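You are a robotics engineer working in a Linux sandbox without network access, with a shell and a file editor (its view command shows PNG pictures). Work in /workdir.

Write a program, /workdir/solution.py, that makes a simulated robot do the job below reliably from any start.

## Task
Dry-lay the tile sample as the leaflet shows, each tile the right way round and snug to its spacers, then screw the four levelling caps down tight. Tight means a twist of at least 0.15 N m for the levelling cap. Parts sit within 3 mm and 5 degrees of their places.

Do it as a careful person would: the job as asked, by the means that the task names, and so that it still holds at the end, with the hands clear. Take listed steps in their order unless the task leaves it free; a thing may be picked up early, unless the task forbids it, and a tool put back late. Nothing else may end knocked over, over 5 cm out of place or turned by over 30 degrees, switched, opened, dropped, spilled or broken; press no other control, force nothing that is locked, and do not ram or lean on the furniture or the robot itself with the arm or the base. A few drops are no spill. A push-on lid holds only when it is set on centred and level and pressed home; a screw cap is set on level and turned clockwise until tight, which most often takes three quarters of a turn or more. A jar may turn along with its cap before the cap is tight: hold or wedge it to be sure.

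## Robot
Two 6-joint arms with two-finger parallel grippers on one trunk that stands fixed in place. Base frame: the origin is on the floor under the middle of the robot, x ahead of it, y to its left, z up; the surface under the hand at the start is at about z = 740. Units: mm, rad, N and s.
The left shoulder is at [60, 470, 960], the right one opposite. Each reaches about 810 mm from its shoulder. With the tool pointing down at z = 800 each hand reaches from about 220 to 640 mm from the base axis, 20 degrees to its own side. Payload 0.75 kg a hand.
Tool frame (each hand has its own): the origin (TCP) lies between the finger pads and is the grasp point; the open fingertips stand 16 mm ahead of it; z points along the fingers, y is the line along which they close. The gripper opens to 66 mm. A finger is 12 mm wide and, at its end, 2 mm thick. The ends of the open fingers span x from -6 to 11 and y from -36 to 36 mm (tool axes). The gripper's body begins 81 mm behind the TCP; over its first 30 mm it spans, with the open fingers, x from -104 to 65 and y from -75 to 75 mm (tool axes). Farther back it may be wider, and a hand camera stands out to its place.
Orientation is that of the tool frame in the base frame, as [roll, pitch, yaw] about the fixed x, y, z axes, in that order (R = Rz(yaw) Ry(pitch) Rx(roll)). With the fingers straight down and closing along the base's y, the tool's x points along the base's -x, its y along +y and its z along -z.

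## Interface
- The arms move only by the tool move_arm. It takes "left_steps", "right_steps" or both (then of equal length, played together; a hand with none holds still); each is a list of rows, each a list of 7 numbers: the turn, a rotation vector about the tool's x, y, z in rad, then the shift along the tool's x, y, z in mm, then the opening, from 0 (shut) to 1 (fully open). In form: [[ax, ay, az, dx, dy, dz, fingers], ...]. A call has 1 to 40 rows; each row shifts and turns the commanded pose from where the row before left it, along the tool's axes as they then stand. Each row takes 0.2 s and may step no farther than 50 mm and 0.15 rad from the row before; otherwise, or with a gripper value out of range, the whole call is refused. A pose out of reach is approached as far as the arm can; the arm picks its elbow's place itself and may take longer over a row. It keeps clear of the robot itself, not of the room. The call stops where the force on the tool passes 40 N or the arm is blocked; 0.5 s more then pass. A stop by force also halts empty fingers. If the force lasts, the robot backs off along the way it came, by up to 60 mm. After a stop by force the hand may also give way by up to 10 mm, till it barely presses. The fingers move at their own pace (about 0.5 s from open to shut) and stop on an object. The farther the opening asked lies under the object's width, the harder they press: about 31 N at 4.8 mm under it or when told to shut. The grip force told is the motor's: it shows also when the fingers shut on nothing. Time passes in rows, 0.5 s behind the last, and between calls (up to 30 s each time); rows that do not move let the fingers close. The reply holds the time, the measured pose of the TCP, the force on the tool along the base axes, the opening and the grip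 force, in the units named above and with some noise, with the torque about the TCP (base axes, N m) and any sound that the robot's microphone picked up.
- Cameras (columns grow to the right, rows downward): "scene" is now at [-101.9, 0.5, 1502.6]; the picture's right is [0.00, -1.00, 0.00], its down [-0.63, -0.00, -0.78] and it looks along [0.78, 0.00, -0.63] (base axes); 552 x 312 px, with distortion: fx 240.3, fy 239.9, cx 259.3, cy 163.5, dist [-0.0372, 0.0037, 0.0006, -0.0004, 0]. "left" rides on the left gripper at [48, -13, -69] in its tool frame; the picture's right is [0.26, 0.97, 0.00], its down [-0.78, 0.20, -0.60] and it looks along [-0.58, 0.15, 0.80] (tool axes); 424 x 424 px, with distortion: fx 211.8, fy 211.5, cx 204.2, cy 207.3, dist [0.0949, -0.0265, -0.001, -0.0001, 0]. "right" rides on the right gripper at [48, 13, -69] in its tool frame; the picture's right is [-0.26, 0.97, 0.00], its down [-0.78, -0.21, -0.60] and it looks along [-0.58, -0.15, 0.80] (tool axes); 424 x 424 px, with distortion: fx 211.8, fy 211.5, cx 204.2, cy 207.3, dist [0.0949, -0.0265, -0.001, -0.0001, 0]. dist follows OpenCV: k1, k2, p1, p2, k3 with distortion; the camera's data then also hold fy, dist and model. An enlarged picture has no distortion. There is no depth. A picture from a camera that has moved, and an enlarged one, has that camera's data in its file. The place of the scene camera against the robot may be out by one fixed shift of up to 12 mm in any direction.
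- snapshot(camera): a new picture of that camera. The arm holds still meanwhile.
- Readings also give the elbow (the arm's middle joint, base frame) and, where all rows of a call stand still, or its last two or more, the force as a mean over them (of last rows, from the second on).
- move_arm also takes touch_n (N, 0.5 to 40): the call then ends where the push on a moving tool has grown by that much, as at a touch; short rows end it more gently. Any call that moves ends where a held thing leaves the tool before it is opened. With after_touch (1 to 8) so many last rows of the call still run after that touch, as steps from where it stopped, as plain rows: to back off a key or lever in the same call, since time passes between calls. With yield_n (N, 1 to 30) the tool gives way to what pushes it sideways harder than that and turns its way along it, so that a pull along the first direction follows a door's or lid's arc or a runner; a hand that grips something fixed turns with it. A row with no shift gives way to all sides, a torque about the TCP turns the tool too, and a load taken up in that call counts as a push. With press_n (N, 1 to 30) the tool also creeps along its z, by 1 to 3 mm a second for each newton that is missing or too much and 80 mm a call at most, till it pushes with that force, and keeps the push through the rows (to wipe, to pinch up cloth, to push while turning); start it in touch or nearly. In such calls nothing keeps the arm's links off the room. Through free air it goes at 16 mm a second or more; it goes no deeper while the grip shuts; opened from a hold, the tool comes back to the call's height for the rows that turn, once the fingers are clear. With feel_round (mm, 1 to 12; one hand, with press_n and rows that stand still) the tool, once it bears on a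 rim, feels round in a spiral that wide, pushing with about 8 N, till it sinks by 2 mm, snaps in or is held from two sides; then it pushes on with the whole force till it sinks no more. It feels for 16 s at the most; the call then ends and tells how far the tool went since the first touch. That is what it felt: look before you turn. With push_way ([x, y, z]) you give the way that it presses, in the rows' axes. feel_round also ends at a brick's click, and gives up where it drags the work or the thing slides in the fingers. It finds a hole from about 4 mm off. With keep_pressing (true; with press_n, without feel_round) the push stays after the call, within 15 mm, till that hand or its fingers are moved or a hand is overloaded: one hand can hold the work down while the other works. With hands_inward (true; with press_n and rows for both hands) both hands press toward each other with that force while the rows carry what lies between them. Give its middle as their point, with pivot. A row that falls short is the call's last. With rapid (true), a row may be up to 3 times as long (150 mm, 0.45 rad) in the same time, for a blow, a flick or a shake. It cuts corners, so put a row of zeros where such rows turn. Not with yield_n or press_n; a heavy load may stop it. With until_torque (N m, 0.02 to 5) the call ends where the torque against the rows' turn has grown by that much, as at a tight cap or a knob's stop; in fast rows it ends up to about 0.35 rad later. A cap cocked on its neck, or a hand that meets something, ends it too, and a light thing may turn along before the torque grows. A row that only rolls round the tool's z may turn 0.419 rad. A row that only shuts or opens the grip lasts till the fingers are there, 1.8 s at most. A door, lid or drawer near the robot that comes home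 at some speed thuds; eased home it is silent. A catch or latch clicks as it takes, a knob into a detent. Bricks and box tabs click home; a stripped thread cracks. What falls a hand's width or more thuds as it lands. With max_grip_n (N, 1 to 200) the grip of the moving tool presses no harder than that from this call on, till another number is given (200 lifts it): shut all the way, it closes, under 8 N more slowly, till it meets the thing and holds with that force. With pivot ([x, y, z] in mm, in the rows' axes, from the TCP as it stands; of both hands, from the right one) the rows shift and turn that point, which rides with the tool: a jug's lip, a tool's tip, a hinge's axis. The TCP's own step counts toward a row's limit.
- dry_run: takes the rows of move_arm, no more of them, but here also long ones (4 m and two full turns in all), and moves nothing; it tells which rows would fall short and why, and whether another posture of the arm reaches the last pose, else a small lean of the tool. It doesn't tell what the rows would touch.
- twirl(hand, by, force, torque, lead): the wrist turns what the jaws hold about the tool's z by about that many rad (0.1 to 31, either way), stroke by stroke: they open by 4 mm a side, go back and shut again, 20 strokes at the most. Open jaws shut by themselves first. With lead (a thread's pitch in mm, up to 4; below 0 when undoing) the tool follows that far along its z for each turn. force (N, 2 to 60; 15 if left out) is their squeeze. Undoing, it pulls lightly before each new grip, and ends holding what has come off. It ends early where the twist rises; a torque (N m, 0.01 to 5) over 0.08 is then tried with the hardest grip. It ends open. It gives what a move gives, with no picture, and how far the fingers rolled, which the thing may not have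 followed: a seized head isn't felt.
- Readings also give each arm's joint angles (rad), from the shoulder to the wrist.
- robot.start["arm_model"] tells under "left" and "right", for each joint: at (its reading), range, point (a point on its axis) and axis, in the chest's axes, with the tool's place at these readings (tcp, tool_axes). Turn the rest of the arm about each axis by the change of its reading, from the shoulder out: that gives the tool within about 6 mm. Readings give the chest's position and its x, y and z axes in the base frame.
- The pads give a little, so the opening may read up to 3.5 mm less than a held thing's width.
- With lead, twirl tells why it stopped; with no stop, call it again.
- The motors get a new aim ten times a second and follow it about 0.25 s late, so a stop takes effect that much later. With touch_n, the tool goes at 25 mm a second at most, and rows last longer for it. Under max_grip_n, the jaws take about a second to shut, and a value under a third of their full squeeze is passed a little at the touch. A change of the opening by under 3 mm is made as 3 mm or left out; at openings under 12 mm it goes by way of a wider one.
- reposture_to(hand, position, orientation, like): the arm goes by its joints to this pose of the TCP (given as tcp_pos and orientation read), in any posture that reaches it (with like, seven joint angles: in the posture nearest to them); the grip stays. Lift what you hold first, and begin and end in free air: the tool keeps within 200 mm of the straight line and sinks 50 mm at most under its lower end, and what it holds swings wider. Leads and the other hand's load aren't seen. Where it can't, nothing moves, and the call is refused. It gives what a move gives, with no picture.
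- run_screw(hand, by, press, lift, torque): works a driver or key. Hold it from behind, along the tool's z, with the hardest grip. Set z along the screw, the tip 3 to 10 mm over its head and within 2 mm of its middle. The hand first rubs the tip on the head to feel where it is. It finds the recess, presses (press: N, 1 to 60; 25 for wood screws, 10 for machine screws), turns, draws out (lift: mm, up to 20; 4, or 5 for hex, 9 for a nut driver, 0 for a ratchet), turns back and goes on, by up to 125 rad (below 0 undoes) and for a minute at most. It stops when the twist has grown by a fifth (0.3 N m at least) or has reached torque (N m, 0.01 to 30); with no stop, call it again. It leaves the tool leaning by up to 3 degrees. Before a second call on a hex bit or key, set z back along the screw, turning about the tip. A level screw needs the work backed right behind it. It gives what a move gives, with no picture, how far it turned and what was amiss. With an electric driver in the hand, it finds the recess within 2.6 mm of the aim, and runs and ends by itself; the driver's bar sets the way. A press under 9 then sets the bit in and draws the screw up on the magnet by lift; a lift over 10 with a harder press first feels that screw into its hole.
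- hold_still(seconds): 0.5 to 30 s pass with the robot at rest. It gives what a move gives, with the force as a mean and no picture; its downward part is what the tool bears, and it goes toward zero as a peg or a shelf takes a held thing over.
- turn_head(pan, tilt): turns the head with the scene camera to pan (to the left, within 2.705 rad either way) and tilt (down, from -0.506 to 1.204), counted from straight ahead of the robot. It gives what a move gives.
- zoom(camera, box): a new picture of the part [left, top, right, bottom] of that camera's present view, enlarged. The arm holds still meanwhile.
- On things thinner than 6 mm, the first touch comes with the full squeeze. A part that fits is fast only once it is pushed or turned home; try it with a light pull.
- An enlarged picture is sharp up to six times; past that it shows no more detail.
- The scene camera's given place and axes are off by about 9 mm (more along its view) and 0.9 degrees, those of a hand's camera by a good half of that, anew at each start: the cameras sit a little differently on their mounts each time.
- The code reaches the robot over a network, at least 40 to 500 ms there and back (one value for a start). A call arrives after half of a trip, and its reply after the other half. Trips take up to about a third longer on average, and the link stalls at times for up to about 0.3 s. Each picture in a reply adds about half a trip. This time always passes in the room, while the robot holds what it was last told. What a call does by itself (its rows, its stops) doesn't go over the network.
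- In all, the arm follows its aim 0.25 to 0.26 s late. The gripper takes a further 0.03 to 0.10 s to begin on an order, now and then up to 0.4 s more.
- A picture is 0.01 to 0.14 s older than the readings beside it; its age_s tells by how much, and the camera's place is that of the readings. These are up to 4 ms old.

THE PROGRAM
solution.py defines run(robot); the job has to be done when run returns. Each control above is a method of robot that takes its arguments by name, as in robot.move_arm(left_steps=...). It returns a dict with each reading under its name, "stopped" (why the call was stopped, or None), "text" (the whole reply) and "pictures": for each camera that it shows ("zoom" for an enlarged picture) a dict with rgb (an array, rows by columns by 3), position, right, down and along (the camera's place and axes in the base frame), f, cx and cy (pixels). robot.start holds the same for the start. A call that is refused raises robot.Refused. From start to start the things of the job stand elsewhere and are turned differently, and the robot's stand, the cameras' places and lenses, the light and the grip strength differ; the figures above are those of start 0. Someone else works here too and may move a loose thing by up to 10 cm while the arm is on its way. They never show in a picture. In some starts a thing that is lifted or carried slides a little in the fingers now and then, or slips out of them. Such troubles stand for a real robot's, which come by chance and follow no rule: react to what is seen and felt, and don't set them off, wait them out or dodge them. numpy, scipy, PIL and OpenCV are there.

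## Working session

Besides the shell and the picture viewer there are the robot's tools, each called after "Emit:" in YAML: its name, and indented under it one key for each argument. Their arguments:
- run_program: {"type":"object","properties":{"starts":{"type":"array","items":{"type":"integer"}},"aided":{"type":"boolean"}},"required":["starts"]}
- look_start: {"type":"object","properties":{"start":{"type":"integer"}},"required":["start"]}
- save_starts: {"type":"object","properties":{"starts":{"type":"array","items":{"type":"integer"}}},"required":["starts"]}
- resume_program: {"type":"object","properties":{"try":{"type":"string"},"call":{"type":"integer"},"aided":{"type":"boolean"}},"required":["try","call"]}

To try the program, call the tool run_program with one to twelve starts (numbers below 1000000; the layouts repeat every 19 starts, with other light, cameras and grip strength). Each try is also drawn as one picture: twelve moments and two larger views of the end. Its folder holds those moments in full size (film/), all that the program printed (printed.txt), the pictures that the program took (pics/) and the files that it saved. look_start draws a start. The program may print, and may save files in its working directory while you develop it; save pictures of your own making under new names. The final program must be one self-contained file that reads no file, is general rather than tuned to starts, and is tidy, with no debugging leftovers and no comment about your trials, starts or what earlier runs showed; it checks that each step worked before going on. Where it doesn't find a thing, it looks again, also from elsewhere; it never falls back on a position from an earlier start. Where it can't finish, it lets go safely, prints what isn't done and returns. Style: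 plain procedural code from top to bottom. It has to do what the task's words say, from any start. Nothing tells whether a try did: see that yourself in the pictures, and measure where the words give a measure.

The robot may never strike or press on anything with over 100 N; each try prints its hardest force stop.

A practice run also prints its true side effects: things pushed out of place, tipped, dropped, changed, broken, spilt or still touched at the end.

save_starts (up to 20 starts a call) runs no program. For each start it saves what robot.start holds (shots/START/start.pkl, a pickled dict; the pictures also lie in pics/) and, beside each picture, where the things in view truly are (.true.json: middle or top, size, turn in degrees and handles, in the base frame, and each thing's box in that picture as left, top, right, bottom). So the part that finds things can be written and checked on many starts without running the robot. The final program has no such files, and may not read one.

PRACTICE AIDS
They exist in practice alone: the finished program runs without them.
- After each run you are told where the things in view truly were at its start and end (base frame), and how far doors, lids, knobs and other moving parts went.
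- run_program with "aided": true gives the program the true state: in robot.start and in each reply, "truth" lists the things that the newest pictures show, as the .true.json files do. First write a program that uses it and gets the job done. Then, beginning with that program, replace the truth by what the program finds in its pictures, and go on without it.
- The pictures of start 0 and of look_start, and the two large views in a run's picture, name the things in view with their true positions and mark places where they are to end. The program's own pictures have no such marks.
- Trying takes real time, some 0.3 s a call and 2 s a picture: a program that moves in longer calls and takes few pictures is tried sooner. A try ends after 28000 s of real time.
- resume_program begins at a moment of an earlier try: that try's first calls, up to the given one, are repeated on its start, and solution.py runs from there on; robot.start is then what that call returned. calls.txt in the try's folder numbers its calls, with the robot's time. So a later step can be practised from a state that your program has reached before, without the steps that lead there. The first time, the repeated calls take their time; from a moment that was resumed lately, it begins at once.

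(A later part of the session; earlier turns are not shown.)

```bash
cd /workdir && cat src/e_plan.py src/f_carry.py
```

```text
# ---------------------------------------------------------------- planning

GRIP = np.array([4.4, 0.0, 9.0])
LOW_TIP, HIGH_TIP = TIP + (TIP_HALF_WIDTH, 0, 0), TIP - (TIP_HALF_WIDTH, 0, 0)
LEANS = (6, 15, 23, 30, 35, 40)
RELAY_COST, SWING_COST = 20.0, 1.0
OPEN_TO_TAKE = {"edge": FULL_OPEN, "corner": FULL_OPEN, "cap": 54.0}
OPEN_TO_LEAVE = {"edge": 63.0, "corner": 63.0, "cap": 46.0}


def grip_of(kind, turn, lean, along, raised):
    """A part's pose in the tool's frame when it is held by its sides."""
    G = tool_at(along * rot_z(turn)[:, 0], leaning(turn, lean), GRIP)
    G[2, 3] += (9.5 if kind == "cap" else 3.5) + raised - height_of(kind) - apply(G, [LOW_TIP, HIGH_TIP])[:, 2].min()
    return inv(G)


def grips_for(kind):
    """All grips on a part, each with its cost."""
    if kind == "cap":
        choices = [0], LEANS + (45, 50), (0, -4), (0, 6)
    else:
        choices = range(4), LEANS, (0, -16, 16), (0, 4)
    return [(8 * (lean / 40) ** 4 + min(abs(along), 4) + 1.5 * raised, grip_of(kind, k * QUARTER, lean * DEG, along, raised))
            for k, lean, along, raised in itertools.product(*choices)]


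def strain(arm, G):
    """How awkward a tool pose is for an arm; infinite where it is out of reach."""
    if not can_reach(arm, G):
        return np.inf
    q = joints_to_read(arm, G) / DEG
    return (max(0, q[1] - 60) / 3 + 2 * max(0, q[1] - 66) + max(0, 40 - q[2]) / 4
            + (q[3] / 50) ** 2 + max(0, abs(q[4] - 62) - 30) / 5 + (q[5] / 90) ** 2)


def hand_cost(job, arm, G, opening, prisms):
    """The strain of a tool pose, and more where the hand has little room or comes near the leaflet behind the board."""
    cost = strain(arm, G)
    if cost < np.inf:
        balls = moved_balls(G, hand_balls(arm["hand"], opening))
        room = clearance(balls, prisms)
        cost += np.inf if room < 2 else 3 * max(0, 6 - room)
        cost += max(0, (balls[:, 0] + balls[:, 3]).max() - job["board"][0, 3] - BOARD_HALF - 10) / 3
    return cost


def around(job, part, M):
    """What stands in the way of a part at pose M."""
    return obstacles(job, part, M[2, 3] - height_of(part["kind"]))


def way_to_hold(job, arm, part, M, grip, opening):
    """The cost of holding a part at M with a grip, and the part's pose; a cap may be held from any side."""
    poses = [M] if part["kind"] != "cap" else [
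        flat(*M[:3, 3], bearing(arm["hand"], M[:3, 3]) + turn * DEG) for turn in range(-90, 91, 15)]
    prisms = around(job, part, M)
    return min(((hand_cost(job, arm, P @ inv(grip), opening, prisms), P) for P in poses), key=lambda way: way[0])


def landings(job, kind, k):
    """Free poses on the board from which a tile can be slid to its place, cheapest first."""
    place = place_of(job, kind, k)
    prisms = obstacles(job, above=BOARD_Z)
    if kind == "corner":
        outs = (4.5, 8, 11, 15, 20, 26, 33, 40, 46)
        offsets = [(x, y, yaw, 0.6 * np.hypot(x, y) + 1.5 * abs(yaw))
                   for x, y, yaw in itertools.product(outs, outs, (0, -8, 8, -16, 16, -24, 24))]
    else:
        offsets = [(x, side * y, -side * yaw, 0.35 * np.hypot(x, y) + 6 * (y > 12) + SWING_COST * (yaw - 2.5)) for x, y, yaw, side in itertools.product(
            (11, 13, 15, 18, 21, 26, 33, 40, 46), range(3, 100, 6), (2.5, 7, 12, 17, 22), (-1, 1))]
    found = []
    for x, y, yaw, cost in offsets:
        M = place @ flat(x, y, 0, yaw * DEG)
        balls = moved_balls(M, part_balls(kind))
        if clearance(balls, prisms) > 2.9 and balls[:, 0].max() < job["board"][0, 3] + BOARD_HALF + 4:
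            found.append((cost, M))
    return sorted(found, key=lambda landing: landing[0])


def tile_endings(job, kind, k):
    """The good ways to set a tile down by its place: cost, arm, grip and pose."""
    prisms = obstacles(job, above=BOARD_Z)
    spots = landings(job, kind, k)
    endings = []
    for arm in job["arms"].values():
        for grip_cost, grip in grips_for(kind):
            best, to_tool = (np.inf, None), inv(grip)
            for cost, M in spots:
                if cost > best[0]:
                    break
                best = min(best, (cost + hand_cost(job, arm, M @ to_tool, OPEN_TO_LEAVE[kind], prisms), M), key=lambda way: way[0])
            if best[0] < np.inf:
                endings.append((grip_cost + best[0], arm, grip, best[1]))
    return sorted(endings, key=lambda ending: ending[0])


def stroke_for(job, arm, cap, top, grip):
    """The widest range of headings, from high to low, through which a hand can turn a cap; with its cost."""
    prisms = obstacles(job, cap)
    prisms = prisms[np.hypot(prisms[:, 0] - top[0], prisms[:, 1] - top[1]) > CAP_RADIUS]
    headings = bearing(arm["hand"], top) + np.arange(60, -61, -5) * DEG
    costs = [hand_cost(job, arm, flat(*top, heading) @ inv(grip), OPEN_TO_LEAVE["cap"], prisms) for heading in headings]
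    return min(((np.mean(costs[i:j + 1]) + 1200 / (5 * (j - i)), headings[i], headings[j])
                for i in range(len(headings)) for j in range(i + 4, min(i + 19, len(headings)))), key=lambda stroke: stroke[0])


def cap_endings(job, k, cap=None):
    """The good ways to put a cap on a post: cost, arm, grip and pose."""
    top = place_of(job, "cap", k)[:3, 3]
    endings = []
    for arm in job["arms"].values():
        for grip_cost, grip in grips_for("cap"):
            cost, first, last = stroke_for(job, arm, cap, top, grip)
            if cost < np.inf:
                endings.append((grip_cost + cost, arm, grip, flat(*top, (first + last) / 2)))
    return sorted(endings, key=lambda ending: ending[0])


def free_spots(job, part):
    """Places on the table with room for a part, nearest to it first."""
    board = job["board"]
    prisms = obstacles(job, part, TABLE_Z)
    spots = [apply(board, (x, y, TABLE_Z + height_of(part["kind"]) - FACE_Z))
             for x in range(-170, 101, 30) for y in range(-360, 361, 30)]
    need = FLANGE_RADIUS + 12 if part["kind"] == "cap" else TILE_HALF + 8
    spots = [spot for spot in spots if distances(np.r_[spot, 0][None], prisms)[0].min() > need]
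    return sorted(spots, key=lambda spot: norm(spot - part["pose"][:3, 3]))


def takings(job, part):
    """The ways to take a part where it lies, cheapest first: cost, arm, grip and pose."""
    ways = []
    for arm in job["arms"].values():
        for grip_cost, grip in grips_for(part["kind"]):
            cost, M = way_to_hold(job, arm, part, part["pose"], grip, OPEN_TO_TAKE[part["kind"]])
            if cost < np.inf:
                ways.append((grip_cost + cost, arm, grip, M))
    return sorted(ways, key=lambda way: way[0])


def plan_relay(job, part, endings):
    """The cheapest move that lays a part on the table so that one of the endings can take it from there."""
    kind, best = part["kind"], (np.inf,)
    firsts = takings(job, part)
    good = 0
    for spot in free_spots(job, part) if firsts else []:
        before = best[0]
        prisms = around(job, part, shift(*spot))
        for yaw in [0] if kind == "cap" else np.arange(0, 360, 15) * DEG + yaw_of(job["board"]):
            M = flat(*spot, yaw)
            if clearance(moved_balls(M, part_balls(kind)), prisms) < 8:
                continue
            then = min(cost + 1.5 * way_to_hold(job, arm, part, M, grip, OPEN_TO_TAKE[kind] + 4)[0] for cost, arm, grip, _ in endings)
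            for cost, arm, grip, start in firsts:
                if then + cost >= best[0]:
                    break
                more, goal = way_to_hold(job, arm, part, M, grip, OPEN_TO_TAKE[kind])
                if then + cost + more < best[0]:
                    best = (then + cost + more, part, arm, grip, start, goal)
        good += before < np.inf
        if good > 8:
            break
    return best


def plan_move(job, kind, k):
    """The next move that brings a loose part to place k: part, arm, grip, its pose now and after; and whether it arrives."""
    loose = [part for part in job["parts"] if part["kind"] == kind and part["place"] is None]
    endings = cap_endings(job, k) if kind == "cap" else tile_endings(job, kind, k)
    if not loose or not endings:
        raise Trouble("no loose %s was found" % kind if endings else "its place is out of reach")
    best = (np.inf,)
    for part in loose:
        for cost, arm, grip, goal in endings:
            more, start = way_to_hold(job, arm, part, part["pose"], grip, OPEN_TO_TAKE[kind])
            if cost + more < best[0]:
                best = (cost + more, part, arm, grip, start, goal)
    arrives = True
    if best[0] > endings[0][0] + RELAY_COST + 10:
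        endings = [ending for ending in endings if ending[0] < endings[0][0] + 15][:8]
        hands = {ending[1]["hand"] for ending in endings}
        for part in sorted(loose, key=lambda part: min(norm(part["pose"][:3, 3] - shoulder(hand)) for hand in hands)):
            relay = plan_relay(job, part, endings)
            if relay[0] + RELAY_COST < best[0]:
                best, arrives = (relay[0] + RELAY_COST, *relay[1:]), False
            if best[0] < endings[0][0] + RELAY_COST + 20:
                break
    if best[0] == np.inf:
        raise Trouble("no %s lies where a hand can take it" % kind)
    note("plan", kind, k, "cost %.1f of %.1f" % (best[0], endings[0][0]), best[2]["hand"], "arrives" if arrives else "relay", best[4][:2, 3])  #DEV
    return (*best[1:], arrives)


def press_cost(job, arm, G, opening, prisms):
    """Like the hand's cost; but a nearly stretched arm also controls its pressing badly."""
    stretch = norm(wrist_of(G) - arm["model"][12:15] - shoulder(arm["hand"]))
    return hand_cost(job, arm, G, opening, prisms) + max(0, stretch - 550) / 3


def rim_margin(grip, opening):
    """How far the pressing fingertips are inside the tile's rim."""
    return TILE_HALF - abs(apply(inv(grip), [LOW_TIP + (0, side * (opening / 2 + 1), 0) for side in (-1, 1)])[:, :2]).max()


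def plan_press(job, tile, path):
    """How to press two fingertips on a tile so as to slide it along as much of a path as can be: arm, opening, grip."""
    prisms = obstacles(job, tile, FACE_Z)
    M, choices = path[0], []
    for arm, lean, turn, opening, along, aside in itertools.product(
            job["arms"].values(), (23, 30, 35, 39, 42), (0, -6, 6, -12, 12, -20, 20, -30, 30), (56, 50, 43, 36, 28, 20, 13), (0, -8, -16, -23), (0, -6, 6, -12, 12)):
        heading = bearing(arm["hand"], M[:3, 3]) + turn * DEG
        grip = inv(tool_at(M[:3, 3] + rot_z(heading) @ (along, aside, 0), leaning(heading, lean * DEG), LOW_TIP)) @ M
        if rim_margin(grip, opening) > 4.5:
            cost = ((lean - 32) / 8) ** 2 + abs(turn) / 6 + abs(50 - opening) / 2 + np.hypot(along, aside) / 1.5
            choices.append((cost, arm, opening, grip))
            INFO[id(grip)] = (lean, turn, opening, along, aside)  #DEV
    best = (np.inf,)
    for cost, arm, opening, grip in sorted(choices, key=lambda choice: choice[0]):
        worst = 0
        for done, P in enumerate(path):
            worst = max(worst, press_cost(job, arm, P @ inv(grip), opening, prisms))
            if cost + worst >= best[0]:
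                break
            left = len(path) - 1 - done
            total = cost + worst + (15 + 7 * left) * (left > 0)
            if done >= min(2, len(path) - 1) and total < best[0]:
                best = (total, arm, opening, grip)
                chosen = INFO[id(grip)], left  #DEV
    if best[0] == np.inf:
        raise Trouble("no hand can reach the tile to slide it")
    note("press plan", best[1]["hand"], chosen, "cost %.1f" % best[0])  #DEV
    return best[1:]


# ---------------------------------------------------------------- taking and leaving parts

def holds(arm, kind):
    """Whether the shut fingers stand as wide as the part."""
    return arm["opening"] == 0 and -3.5 < arm["width"] - 2 * (CAP_RADIUS if kind == "cap" else TILE_HALF) < 1.5


def work_with(job, arm):
    for other in job["arms"].values():
        if other is not arm:
            park(job, other)


def rise(arm, height):
    """Lifts the hand straight up, by at least about that much."""
    goal = shift(0, 0, height) @ true_pose(arm)
    go_to(arm, goal, 8, still=1)
    if miss_of(arm, goal)[2] > 4:
        settle(arm, goal, 8, 4, 4 * DEG, tries=3)


def take(job, arm, part, grip, start):
    """Looks at a part from above, takes it and lifts it."""
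    kind = part["kind"]
    work_with(job, arm)
    arm["opening"] = OPEN_TO_TAKE[kind]
    travel(job, arm, shift(0, 0, 45) @ start @ inv(grip), still=3)
    seen = look_at(job, arm, kind, start, 5)
    if seen is None or norm(seen[:2, 3] - start[:2, 3]) > 9 or abs(offset_of(start, seen)[2]) > 8 * DEG:
        raise Trouble("the %s is no longer where it was seen" % kind)
    part["pose"] = levelled(seen)
    G = part["pose"] @ inv(grip)
    above = shift(0, 0, height_of(kind) + 2) @ G
    go_to(arm, above, 8)
    settle(arm, above, 1.2, 3.0, 1.2 * DEG)
    go_to(arm, G, 5)
    if abs(miss_of(arm, G)[2]) > 6:
        raise Trouble("the fingers did not get down beside the %s" % kind)
    settle(arm, G, 1.5, 1.2, 1.2 * DEG, tries=4)
    set_fingers(arm, 0, 4)
    if not holds(arm, kind):
        raise Trouble("the fingers missed the %s" % kind)
    part["in_tool"] = inv(true_pose(arm)) @ part["pose"]
    part["in_tool"][1, 3] = 0
    part["from"], part["grip"], part["place"], arm["held"] = part["pose"], grip, None, part
    rise(arm, 18)


def check_hold(arm, pic, camera):
    """Measures how the held part sits in the fingers now."""
    part = arm["held"]
    seen = measure(pic, camera, part["kind"], true_pose(arm) @ part["in_tool"], 4, 0.06)
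    if not holds(arm, part["kind"]):
        raise Trouble("the %s slipped out of the fingers" % part["kind"])
    if seen is not None:
        part["in_tool"] = inv(true_pose(arm)) @ seen
    return seen is not None


def let_go(job, arm, pose_left):
    """Opens the fingers a little and lifts them off the part."""
    part = arm["held"]
    set_fingers(arm, OPEN_TO_LEAVE[part["kind"]], 2)
    part["pose"], arm["held"] = pose_left, None
    rise(arm, height_of(part["kind"]) + 10)


def put_down(job, arm, grip, goal):
    """Sets the held part down at a pose on the board or the table."""
    part = arm["held"]
    kind, ground = part["kind"], goal[2, 3] - height_of(part["kind"])
    G = goal @ inv(grip)
    balls = np.vstack([moved_balls(G, hand_balls(arm["hand"], FULL_OPEN)), moved_balls(goal, part_balls(kind))])
    lift = shift(0, 0, max(14, rise_needed(balls, around(job, part, goal), 7, 6)))
    travel(job, arm, lift @ G, still=3)
    pic, camera = hand_picture(arm, (true_pose(arm) @ part["in_tool"])[:3, 3] - (0, 0, 14) if kind == "cap" else None, 45)
    check_hold(arm, pic, camera)
    held = levelled(G @ part["in_tool"])
    G = goal @ inv(flat(*held[:3, 3], yaw_of(goal)) if kind == "cap" else held) @ G
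    G[2, 3] += max(-2.0, ground + 0.5 - apply(G, [LOW_TIP, HIGH_TIP])[:, 2].min())
    settle(arm, lift @ G, 1.2, 3.0, 0.7 * DEG)
    if follow(arm, straight(true_pose(arm), G, 4), 2) or miss_of(arm, G)[2] < -6:
        raise Trouble("the %s did not get down" % kind)
    settle(arm, G, 3.0, 2.6, 1.5 * DEG, tries=2)
    let_go(job, arm, flat(*(true_pose(arm) @ part["in_tool"])[:2, 3], goal[2, 3], yaw_of(goal)))
```

```bash
cd /workdir && cat src/h_cap.py src/z_main.py; cat build.sh dev/r2.py
```

```text
# ---------------------------------------------------------------- putting a cap on and screwing it down

TIGHT_NM, SEAT_PUSH = 0.36, np.array([0, 0, -3.0, 0, 0, 0])
# A cap that touches the post slides away from the arm, so the search begins a little short of it.
SEARCH = [(-0.9, 0)] * 3 + [(-0.9, 0) + r * rot_z(a * DEG)[:2, 0] for r in (1.2, 2.2) for a in (0, 180, 60, 240, 120, 300)]


def mouth_of(arm):
    """Where the middle of the held cap's foot is."""
    return apply(true_pose(arm) @ arm["held"]["in_tool"], (0, 0, -CAP_HEIGHT))


def cap_over(arm, foot, gap, turn=0.0):
    """The tool pose that holds the cap's foot at a height over a pose."""
    return foot @ flat(0, 0, gap + CAP_HEIGHT, turn) @ inv(arm["held"]["in_tool"])


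def creep_down(arm, foot):
    """Brings the held cap down to just over the post in small steps, so that no joint has to turn back at the end."""
    mouth = apply(arm["held"]["in_tool"], (0, 0, -CAP_HEIGHT))
    for _ in range(3):
        settle(arm, cap_over(arm, foot, POST_TOP + 9), 0.7, 1.5, DEG, mouth, tries=3)
        for _ in range(10):
            gap = mouth_of(arm)[2] - foot[2, 3]
            if gap < POST_TOP + 2.8:
                break
            settle(arm, cap_over(arm, foot, gap - 1.6), 0.45, 0.7, DEG, mouth, tries=1)
        if norm(mouth_of(arm)[:2] - foot[:2, 3]) < 0.8:
            break


def put_on_post(job, arm, grip, goal):
    """Lowers the held cap over a post till it rests on the thread, starts it there and lets go."""
    travel(job, arm, shift(0, 0, POST_TOP + 9) @ goal @ inv(grip), still=3)
    for aside in SEARCH:
        check_hold(arm, *hand_picture(arm, mouth_of(arm) + UP * CAP_HEIGHT / 2, 45))
        post = levelled(board_in(job, arm, *tile_picture(job, arm)) @ goal @ shift(0, 0, -CAP_HEIGHT))
        if not can_reach(arm, cap_over(arm, post, THREAD_START)):
            raise Trouble("the cap has turned too far in the fingers")
        creep_down(arm, post @ shift(*aside, 0))
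        note("  post over", apply(inv(post), mouth_of(arm)), np.array(aside))  #DEV
        sink(arm, mouth_of(arm)[2] - post[2, 3] - POST_TOP + 7)
        note("  post gap", apply(inv(post), mouth_of(arm)))  #DEV
        if mouth_of(arm)[2] - post[2, 3] < POST_TOP - 2.8:
            follow(arm, [cap_over(arm, post, gap) for gap in np.arange(POST_TOP - 8, THREAD_START - 3, -2)], 2, SEAT_PUSH)
            note("  post gap", apply(inv(post), mouth_of(arm)))  #DEV
            if mouth_of(arm)[2] - post[2, 3] < THREAD_START + 5:
                turns = [turn for turn in np.arange(-5, -31, -5) * DEG if can_reach(arm, cap_over(arm, post, THREAD_START, turn))]
                follow(arm, [cap_over(arm, post, THREAD_START - 2, turn) for turn in turns], 1, SEAT_PUSH)
                return let_go(job, arm, shift(0, 0, THREAD_START) @ goal)
        go_to(arm, cap_over(arm, post, POST_TOP + 9), 5, still=3)
    raise Trouble("the cap did not go on to its post")


def twist_of(arm):
    """The torque with which the cap holds against a clockwise turn."""
    return arm["reply"][arm["hand"] + "_ft_torque"][2]


def screw_down(job, cap):
    """Turns a cap that sits on its post clockwise, stroke by stroke, till it is tight on two grips in a row."""
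    gap = max(0.0, cap_gap(cap["pose"]))
    _, arm, grip, _ = cap_endings(job, cap["place"], cap)[0]
    _, first, last = stroke_for(job, arm, cap, place_of(job, "cap", cap["place"])[:3, 3], grip)
    note("screw", cap["place"], arm["hand"], "gap %.1f stroke %.0f" % (gap, (first - last) / DEG), "lean %.0f" % (np.arccos(-grip[2, 2]) / DEG))  #DEV
    work_with(job, arm)
    arm["opening"] = OPEN_TO_LEAVE["cap"]
    start = flat(*cap["pose"][:3, 3], (first + last) / 2)
    travel(job, arm, shift(0, 0, 26) @ start @ inv(grip), still=3)
    seat = (board_in(job, arm, *tile_picture(job, arm)) @ place_of(job, "cap", cap["place"]))[:3, 3]
    to_go, turned, stops = gap / THREAD_PITCH * 2 * np.pi, 0.0, 0

    def tool_for(heading):
        return flat(*seat + (0, 0, max(0.0, gap - turned / (2 * np.pi) * THREAD_PITCH)), heading) @ inv(grip)

    heading = yaw_of(start)
    go_to(arm, tool_for(heading), 6)
    while stops < 2 and turned < to_go + 2 * np.pi:
        back = np.linspace(heading, first, 2 + int((first - heading) / (8 * DEG)))[1:]
        follow(arm, [tool_for(h) for h in back], 1)
        settle(arm, tool_for(first), 2.2, 1.8, 2 * DEG, tries=3)
        set_fingers(arm, 0, 1)
        if not holds(arm, "cap"):
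            raise Trouble("the fingers did not get hold of the cap")
        heading, twist = first, 0.0
        if turned + first - last < to_go - 150 * DEG:
            follow(arm, [tool_for(h) for h in np.linspace(first, last, 2 + int((first - last) / (8 * DEG)))[1:]], 1, SEAT_PUSH)
            heading, twist = last, twist_of(arm)
        while heading > last + 1.5 * DEG and twist < TIGHT_NM:
            heading -= (5 if twist < 0.17 else 2) * DEG
            follow(arm, [tool_for(heading)], 1, SEAT_PUSH)
            twist = twist_of(arm)
            if TRACE: note("      %.0f %.2f" % ((first - heading) / DEG, twist))  #DEV
        turned += first - heading
        stops = stops + 1 if twist >= TIGHT_NM and (stops == 0 or first - heading < 20 * DEG) else int(twist >= TIGHT_NM)
        note("  stroke %.0f turned %.0f twist %.2f width %.1f" % ((first - heading) / DEG, turned / DEG, twist, arm["width"]), miss_of(arm, tool_for(heading))[:3])  #DEV
        set_fingers(arm, OPEN_TO_LEAVE["cap"], 1)
    rise(arm, CAP_HEIGHT)
    if stops < 2:
        raise Trouble("the cap did not get tight")
    job["tight"].add(cap["place"])


# ---------------------------------------------------------------- the job

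KINDS = ("edge", "corner", "cap")
PLACE_NAMES = {"edge": "laying the %s edge tile", "corner": "laying the %s corner tile", "cap": "tightening the %s cap"}
SIDES = ("far left", "near left", "near right", "far right"), ("far", "left", "near", "right")
ATTEMPTS, ROUNDS, LOOSEST = 12, 90, 1.9


def places(job):
    """All places in the leaflet's order; of each kind the far ones first."""
    return [(kind, k) for kind in KINDS
            for k in sorted(range(4), key=lambda k: -round((place_of(job, kind, k)[0, 3] - job["board"][0, 3]) / 25))]


def is_done(job, kind, k):
    """Whether the last survey shows a place done; a tile that has passed once is judged more leniently."""
    part = part_at(job, kind, k)
    if part is None:
        return False
    if kind == "cap":
        return k in job["tight"] and cap_gap(part["pose"]) < 1.5
    slack = LOOSEST if (kind, k) in job["passed"] else min(LOOSEST, 0.85 + 0.15 * job["attempts"][kind, k])
    return snugness(offset_of(place_of(job, kind, k), part["pose"])) < slack


def work_on(job, kind, k):
    part = part_at(job, kind, k)
    if part is None:
        part, arm, grip, start, goal, arrives = plan_move(job, kind, k)
        take(job, arm, part, grip, start)
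        (put_on_post if arrives and kind == "cap" else put_down)(job, arm, grip, goal)
        if not arrives:
            return
        part["place"] = k
        save_job(job, "down_%s%d_%d" % (kind, k, job["attempts"][kind, k]))  #DEV
    (screw_down if kind == "cap" else slide_home)(job, part)


def free_hands(job):
    """After a mishap: puts back what is still held, opens the fingers and lifts them."""
    for arm in job["arms"].values():
        part = arm["held"]
        set_fingers(arm, arm["opening"], 2)
        if part is not None and holds(arm, part["kind"]):
            with contextlib.suppress(Trouble):
                rise(arm, 15)
                put_down(job, arm, part["grip"], part["from"])
        arm["held"] = None
        set_fingers(arm, max(arm["opening"], arm["width"] + 8))
        if true_pose(arm)[2, 3] < FACE_Z + 100:
            with contextlib.suppress(Trouble):
                rise(arm, 35)


def set_up(job):
    for arm in job["arms"].values():
        follow(arm, swing(arm["hand"], arm["read"], parking(arm["hand"])))
    find_board(job)
    survey(job)
    for arm in job["arms"].values():
        calibrate(job, arm)
        park(job, arm)


def lay_sample(job):
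    """Looks at the table and works on the first place that is not done, till all are or one cannot be."""
    for _ in range(ROUNDS):
        try:
            survey(job)
            save_job(job, "cycle%d" % sum(job["attempts"].values()))  #DEV
            job["passed"] = {place for place in places(job) if is_done(job, *place)}
            place = next((place for place in places(job) if place not in job["passed"]), None)
            if place is None or job["attempts"][place] >= ATTEMPTS:
                return
            job["attempts"][place] += 1
            note("WORK", place, job["attempts"][place])  #DEV
            work_on(job, *place)
        except Trouble as trouble:
            print("Trying anew: %s." % trouble)
            free_hands(job)


def run(robot):
    job = {"robot": robot, "arms": {hand: new_arm(robot, hand) for hand in SIDE}, "parts": [],
           "attempts": collections.Counter(), "passed": set(), "tight": set()}
    try:
        set_up(job)
        lay_sample(job)
    except (Trouble, robot.Refused) as trouble:
        print("Giving up: %s." % trouble)
        free_hands(job)
    undone = [PLACE_NAMES[kind] % SIDES[kind == "edge"][k] for kind in KINDS for k in range(4) if (kind, k) not in job["passed"]]
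    print("Not done: %s." % ", ".join(undone) if undone else "All eight tiles are laid and all four caps are tight.")
    note("passed", dict(job["attempts"]))  #DEV
#!/bin/bash
# build.sh [main.py] : dev build
cd /workdir; cat src/[a-z]_*.py dev/devhead.py $1 > solution.py; python3 -c "import ast;ast.parse(open('solution.py').read())"
TRACE = True
ATTEMPTS = 7
_run = run
def run(robot):
    try:
        _run(robot)
    finally:
        print("\n" * 3000)
```

```bash
cd /workdir && cat src/d_look.py
```

```text
# ---------------------------------------------------------------- looking

def box_around(pic, camera, middle, half, aspect):
    """The pixel box of a camera's plain picture that holds a ball about a point."""
    P = apply(inv(camera), middle)
    rows, columns = pic["rgb"].shape[:2]
    high = min(half * pic["f"] / max(P[2], 30.0), rows / 2)
    wide = min(high * aspect, columns / 2)
    u, v = np.clip(project(pic, P), (wide, high), (columns - wide, rows - high))
    return [int(u - wide), int(v - high), int(u + wide), int(v + high)]


def hide(pic, P):
    """Marks what lies behind some points, given in the camera's frame, as hidden."""
    P = P[P[:, 2] > 8]
    if len(P):
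        cv2.fillConvexPoly(pic["hidden"], cv2.convexHull(project(pic, P).clip(-3000, 3000).astype(np.int32)), 1)


def hand_picture(arm, middle=None, half=60.0):
    """A picture of a hand's camera, enlarged about a point if one is given, and the camera's true pose."""
    robot, hand = arm["robot"], arm["hand"]
    in_tool = nudge(arm["model"][6:12]) @ arm["mount"]
    if middle is None:
        pic = robot.snapshot(camera=hand)["pictures"][hand]
    else:
        box = box_around(arm["plain view"], true_pose(arm) @ in_tool, middle, half, 1.0)
        pic = robot.zoom(camera=hand, box=box)["pictures"]["zoom"]
    pic = dict(pic, read=given_camera(pic) @ inv(arm["mount"]), in_tool=in_tool)
    pic["hidden"] = np.zeros(pic["rgb"].shape[:2], np.uint8)
    for side in (-1, 1):
        hide(pic, apply(inv(in_tool), finger_outline(arm["width"], side)))
    return pic, true_pose(arm, pic["read"]) @ in_tool


def upright_outline(radius, low, high):
    return [(*rot_z(a)[:2, 0] * radius, z) for a in np.arange(12) * QUARTER / 3 for z in (low, high)]


def hide_caps(pic, camera, poses):
    for M in poses:
        hide(pic, apply(inv(camera) @ M, upright_outline(FLANGE_RADIUS, -CAP_HEIGHT, 0)))


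def tile_picture(job, arm):
    """A plain picture of a hand's camera in which posts and caps count as hiding what is behind them."""
    pic, camera = hand_picture(arm)
    for k in range(4):
        post = inv(camera) @ arm["displaced"] @ place_of(job, "cap", k) @ shift(0, 0, -CAP_HEIGHT)
        hide(pic, apply(post, upright_outline(POST_RADIUS + 0.6, 0, POST_TOP)))
    hide_caps(pic, camera, [true_pose(arm) @ part["in_tool"] if part is arm["held"] else part["pose"] for part in job["parts"]
                            if part["kind"] == "cap" and (part is arm["held"] or part["place"] is not None)])
    return pic, camera


def head_picture(job, middle, half):
    """An enlarged picture of the head camera about a point, and the camera's true pose."""
    robot = job["robot"]
    box = box_around(job["head view"], job["head fix"] @ given_camera(job["head view"]), middle, half, 1.75)
    pic = robot.zoom(camera="scene", box=box)["pictures"]["zoom"]
    return dict(pic, hidden=np.zeros(pic["rgb"].shape[:2], np.uint8)), job["head fix"] @ given_camera(pic)


def find_board(job):
    """Finds the board with the head camera, and corrects that camera's pose by it."""
    robot = job["robot"]
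    for pan, tilt in ((0.0, 0.82), (0.15, 0.7), (-0.15, 0.95)):
        robot.turn_head(pan=pan, tilt=tilt)
        robot.hold_still(seconds=0.5)
        job["head view"] = robot.snapshot(camera="scene")["pictures"]["scene"]
        job["head fix"] = np.eye(4)
        pic, camera = head_picture(job, (500, 0, FACE_Z), 230)
        for guess in tile_candidates(pic, camera, "centre", (500, 0, FACE_Z), (200, 300), np.arange(-40, 45, 8) * DEG, 3):
            pic, camera = head_picture(job, guess[:3, 3], 135)
            guess = fit_part(pic, camera, "centre", guess, (10, 10, 5, 0.01, 0.01, 0.1))[0]
            seen, share, _ = fit_part(pic, camera, "centre", guess, (20, 20, 15, 0.03, 0.03, 0.1))
            note("board", seen[:3, 3], yaw_of(seen) / DEG, share)  #DEV
            if share > 0.45:
                ray = seen[:3, 3] - camera[:3, 3]
                job["board"] = flat(*(seen[:2, 3] + 0.6 * ray[:2] / ray[2] * (FACE_Z - seen[2, 3])), FACE_Z, yaw_of(seen))
                job["head fix"] = job["board"] @ inv(seen)
                return
    raise Trouble("the board was not found")


def refit_model(arm):
    """Fits the arm's error model to all its views of the board."""
    def misses(x):
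        model = x * MODEL_SPREAD
        in_tool = nudge(model[6:12]) @ arm["mount"]
        return np.concatenate([x] + [
            weight @ difference(board, true_pose(arm, given @ inv(arm["mount"]), model) @ in_tool @ seen)
            for given, seen, board, weight in arm["views"]])

    result = least_squares(misses, arm["model"] / MODEL_SPREAD, loss="soft_l1", f_scale=2.0, max_nfev=15)
    arm["model"] = result.x * MODEL_SPREAD
    return np.sqrt(np.mean(result.fun[len(MODEL_SPREAD):] ** 2))


def view_board(job, arm, doubt):
    """Measures the board from where the hand is and adds that view to the arm's; doubt is in mm."""
    pic, camera = hand_picture(arm)
    board = job["board"]
    turn = doubt / 250
    guesses = [board]
    if doubt > 4:
        yaws = yaw_of(board) + np.arange(-12, 13, 4) * DEG
        guesses = tile_candidates(pic, camera, "centre", board[:3, 3], (2 * doubt + 10,) * 2, yaws, 2)
    for guess in guesses:
        spread = (doubt, doubt, doubt, turn, turn, turn)
        if doubt > 4:
            middle = MARKS["centre"][norm(MARKS["centre"][:, :2], axis=1) < PITCH]
            guess = fit_marks(pic, camera, guess, middle, spread, (7, 4, 2.5))[0]
        seen, share, covariance = fit_part(pic, camera, "centre", guess, np.multiply(spread, 3), 8 if doubt > 4 else 4)
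        note("  view", round(share, 2), difference(board, seen) * [1, 1, 1, 57, 57, 57], np.sqrt(np.diag(covariance)) * [1, 1, 1, 57, 57, 57])  #DEV
        if share > 0.4:
            covariance = covariance + np.diag(np.r_[[0.2] * 3, [0.07 * DEG] * 3] ** 2)
            arm["mounts"].append(inv(arm["read"]) @ given_camera(pic))
            arm["mount"][:3, 3] = np.median([M[:3, 3] for M in arm["mounts"]], axis=0)
            arm["views"].append((given_camera(pic), inv(camera) @ seen, board, np.linalg.cholesky(inv(covariance)).T))
            return True
    return False


def calibrate(job, arm):
    """Looks at the board from several postures to learn where the hand and its camera truly are."""
    hand, middle = arm["hand"], job["board"][:3, 3]
    toward = bearing(hand, middle)
    fit = np.inf
    postures = ((0, 15, 170), (-45, 10, 150), (45, 10, 150), (0, 35, 130), (-35, 32, 140), (35, 32, 140),
                (0, -5, 190), (-70, 0, 170), (70, 0, 170), (-20, 22, 200), (20, 22, 120), (0, 25, 160))
    for heading, lean, height in postures:
        R = leaning(toward + heading * DEG * SIDE[hand], lean * DEG)
        camera_at = arm["mount"][:3, 3]
        for back in range(60, 260, 10):
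            eye = middle + (0, 0, height) - rot_z(toward + 0.6 * heading * DEG * SIDE[hand])[:, 0] * back
            goal = tool_at(eye, R, camera_at)
            if can_reach(arm, goal, 12):
                break
        else:
            continue
        goal[2, 3] = max(goal[2, 3], FACE_Z + 75)
        travel(job, arm, goal, still=4)
        if view_board(job, arm, (20, 12, 8, 5)[len(arm["views"])] if len(arm["views"]) < 4 else 4):
            fit = refit_model(arm)
        if len(arm["views"]) >= 8 and fit < 1.5:
            break
    note("model", hand, round(fit, 2), arm["model"][:6] / DEG, arm["model"][6:9], arm["model"][9:12] / DEG, arm["model"][12:15], arm["model"][15:] / DEG)  #DEV
    if len(arm["views"]) < 5 or fit > 3:
        raise Trouble("the %s hand's camera could not make out the board" % hand)


def good_fit(kind, share, expected=False):
    return share > (0.42 if kind == "cap" else 0.58 if expected else 0.68)


def measure(pic, camera, kind, guess, doubt, tilt=0.02):
    """The pose of a part that is expected within some mm of a guess, or None if it is not seen there."""
    spread = (doubt, doubt, 3, tilt, tilt, 0 if kind == "cap" else 0.1)
    M, share, _ = fit_part(pic, camera, kind, guess, spread, doubt + 2)
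    if share < (0.55 if kind == "cap" else 0.85):
        if kind == "cap":
            guesses = [guess @ shift(*(doubt * rot_z(k * QUARTER)[:, 0])) for k in range(4)]
        else:
            yaws = yaw_of(guess) + np.arange(-15, 16, 5) * DEG
            guesses = tile_candidates(pic, camera, kind, guess[:3, 3], (doubt + 6,) * 2, yaws, 2)
        fits = [fit_part(pic, camera, kind, other, spread, 5)[:2] for other in guesses]
        M, share = max(fits + [(M, share)], key=lambda fit: fit[1])
    note("  measure", kind, "share %.2f" % share, difference(guess, M) * [1, 1, 1, 57, 57, 57])  #DEV
    return M if good_fit(kind, share, expected=True) else None


def look_at(job, arm, kind, guess, doubt, tilt=0.02):
    """Measures a part with a hand's camera."""
    view = hand_picture(arm, apply(guess, (0, 0, -CAP_HEIGHT / 2)), 40 + doubt) if kind == "cap" else tile_picture(job, arm)
    return measure(*view, kind, guess, doubt, tilt)


def board_in(job, arm, pic, camera, without=None):
    """How a hand's picture shows the board displaced; the arm's small errors displace all else alike."""
    laid = [moved_marks(inv(job["board"]) @ part["pose"], MARKS[part["kind"]]) for part in job["parts"]
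            if part["kind"] != "cap" and part is not without and (part["kind"], part["place"]) in job["passed"]]
    B, hit, cov = fit_marks(pic, camera, arm["displaced"] @ job["board"], np.vstack([MARKS["centre"]] + laid),
                            (1.2, 1.2, 1.2, 0.006, 0.006, 0.006), (7, 4, 2.5, 2))
    note("  board", hit.sum(), difference(job["board"], B) * [1, 1, 1, 57, 57, 57], np.sqrt(np.diag(cov))[:3])  #DEV
    arm["displaced"] = B @ inv(job["board"])
    return arm["displaced"]


def levelled(M):
    return flat(*M[:3, 3], yaw_of(M))


def height_of(kind):
    return CAP_HEIGHT if kind == "cap" else TILE_THICK


def place_of(job, kind, k):
    """Where the k-th part of a kind belongs."""
    at = (PITCH / 2, PITCH / 2, CAP_HEIGHT) if kind == "cap" else (*HOME[kind], 0)
    return job["board"] @ flat(0, 0, 0, k * QUARTER) @ shift(*at)


def offset_of(place, M):
    """How far a pose is off a place, in the place's axes: x, y and yaw."""
    D = inv(place) @ M
    return np.array([D[0, 3], D[1, 3], yaw_of(D)])


def parts_in(job, pic, camera, middle, half, ground):
    """The tiles and caps that a picture shows about a point, standing on the table or on the board."""
    found = []
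    for kind in ("edge", "corner", "cap"):
        level = np.r_[middle[:2], ground + height_of(kind)]
        if kind == "cap":
            guesses = cap_candidates(pic, camera, level, half, 10)
        else:
            guesses = tile_candidates(pic, camera, kind, level, half, np.arange(0, 360, 10) * DEG, 9, 2.0)
            guesses += [place_of(job, kind, k) for k in range(4) if ground > TABLE_Z]
        for guess in guesses:
            M, share, _ = fit_part(pic, camera, kind, guess, (6, 6, 0, 0, 0, 0 if kind == "cap" else 0.15))
            on_board = abs(offset_of(job["board"], M)[:2]).max() < BOARD_HALF
            if (0.3 if kind == "cap" else 0.6) < share < (0.5 if kind == "cap" else 0.85) and on_board == (ground > TABLE_Z): note("  cand", kind, M[:3, 3], round(yaw_of(M) / DEG, 1), round(share, 2))  #DEV
            if good_fit(kind, share) and on_board == (ground > TABLE_Z):
                found.append({"kind": kind, "pose": M, "share": share, "place": None})
    return found


def part_at(job, kind, k):
    return next((part for part in job["parts"] if part["kind"] == kind and part["place"] == k), None)


def note_places(job):
    """Notes for each place the tile that lies in it, or by it and turned so that it can be slid in."""
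    pairs = []
    for part, k in itertools.product(job["parts"], range(4)):
        if part["kind"] != "cap" and part["pose"][2, 3] > FACE_Z - 5:
            x, y, yaw = offset_of(place_of(job, part["kind"], k), part["pose"])
            if abs(yaw) < 30 * DEG and x > -6 and (y > -6 or part["kind"] == "edge"):
                pairs.append((np.hypot(x, y), part, k))
    for _, part, k in sorted(pairs, key=lambda pair: pair[0]):
        if part_at(job, part["kind"], k) is None:
            part["place"] = k


def caps_on_posts(job, pic, camera):
    """The caps that a picture shows on the posts, each at its height."""
    caps = []
    for k in range(4):
        fits = [fit_part(pic, camera, "cap", shift(0, 0, height) @ place_of(job, "cap", k), (0.3, 0.3, 4, 0, 0, 0), 3)[:2]
                for height in (0, THREAD_START / 2, THREAD_START, POST_TOP)]
        M, share = max(fits, key=lambda fit: fit[1])
        if share > 0.25: note("  post", k, "share %.2f height %.2f" % (share, cap_gap(M)))  #DEV
        if good_fit("cap", share):
            caps.append({"kind": "cap", "pose": M, "share": 1 + share, "place": k})
    return caps


def cap_gap(M):
    """How high a cap's foot is over the tiles."""
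    return M[2, 3] - CAP_HEIGHT - FACE_Z


def survey(job):
    """Clears the head camera's view and finds all parts anew."""
    for arm in job["arms"].values():
        park(job, arm)
    job["robot"].hold_still(seconds=0.5)
    centre = job["board"][:3, 3]
    pic, camera = head_picture(job, centre, 140)
    seen, share, _ = fit_part(pic, camera, "centre", job["board"], (2, 2, 2, 0.005, 0.005, 0.005), 4)
    note("  head board", "share %.2f" % share, difference(job["board"], seen) * [1, 1, 1, 57, 57, 57])  #DEV
    if share > 0.4:
        camera = job["board"] @ inv(seen) @ camera
    found = caps_on_posts(job, pic, camera)
    hide_caps(pic, camera, [cap["pose"] for cap in found])
    found += parts_in(job, pic, camera, centre, (BOARD_HALF, BOARD_HALF), BOARD_Z)
    for side in (-1, 1):
        middle = centre + (20, side * 280, -10)
        found += parts_in(job, *head_picture(job, middle, 185), middle, (290, 300), TABLE_Z)
    job["parts"] = []
    for part in sorted(found, key=lambda part: -part["share"]):
        if all(norm(part["pose"][:2, 3] - other["pose"][:2, 3]) > (30 if "cap" in (part["kind"], other["kind"]) else 45)
               for other in job["parts"]):
            job["parts"].append(part)
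    note_places(job)
    note("survey", "".join(sorted(p["kind"][:2] if p["kind"] != "edge" else "E" for p in job["parts"])).replace("ca", "K").replace("co", "C"), "min share %.2f" % min(p["share"] for p in job["parts"] if p["kind"] != "cap"), *["%s%d(%.1f %.1f %.1f)" % (p["kind"][0], p["place"], *(offset_of(place_of(job, p["kind"], p["place"]), p["pose"]) * [1, 1, 57.3])) for p in sorted(job["parts"], key=lambda p: (p["kind"] != "edge", p["place"] or 0)) if p["place"] is not None and p["kind"] != "cap"])  #DEV
```

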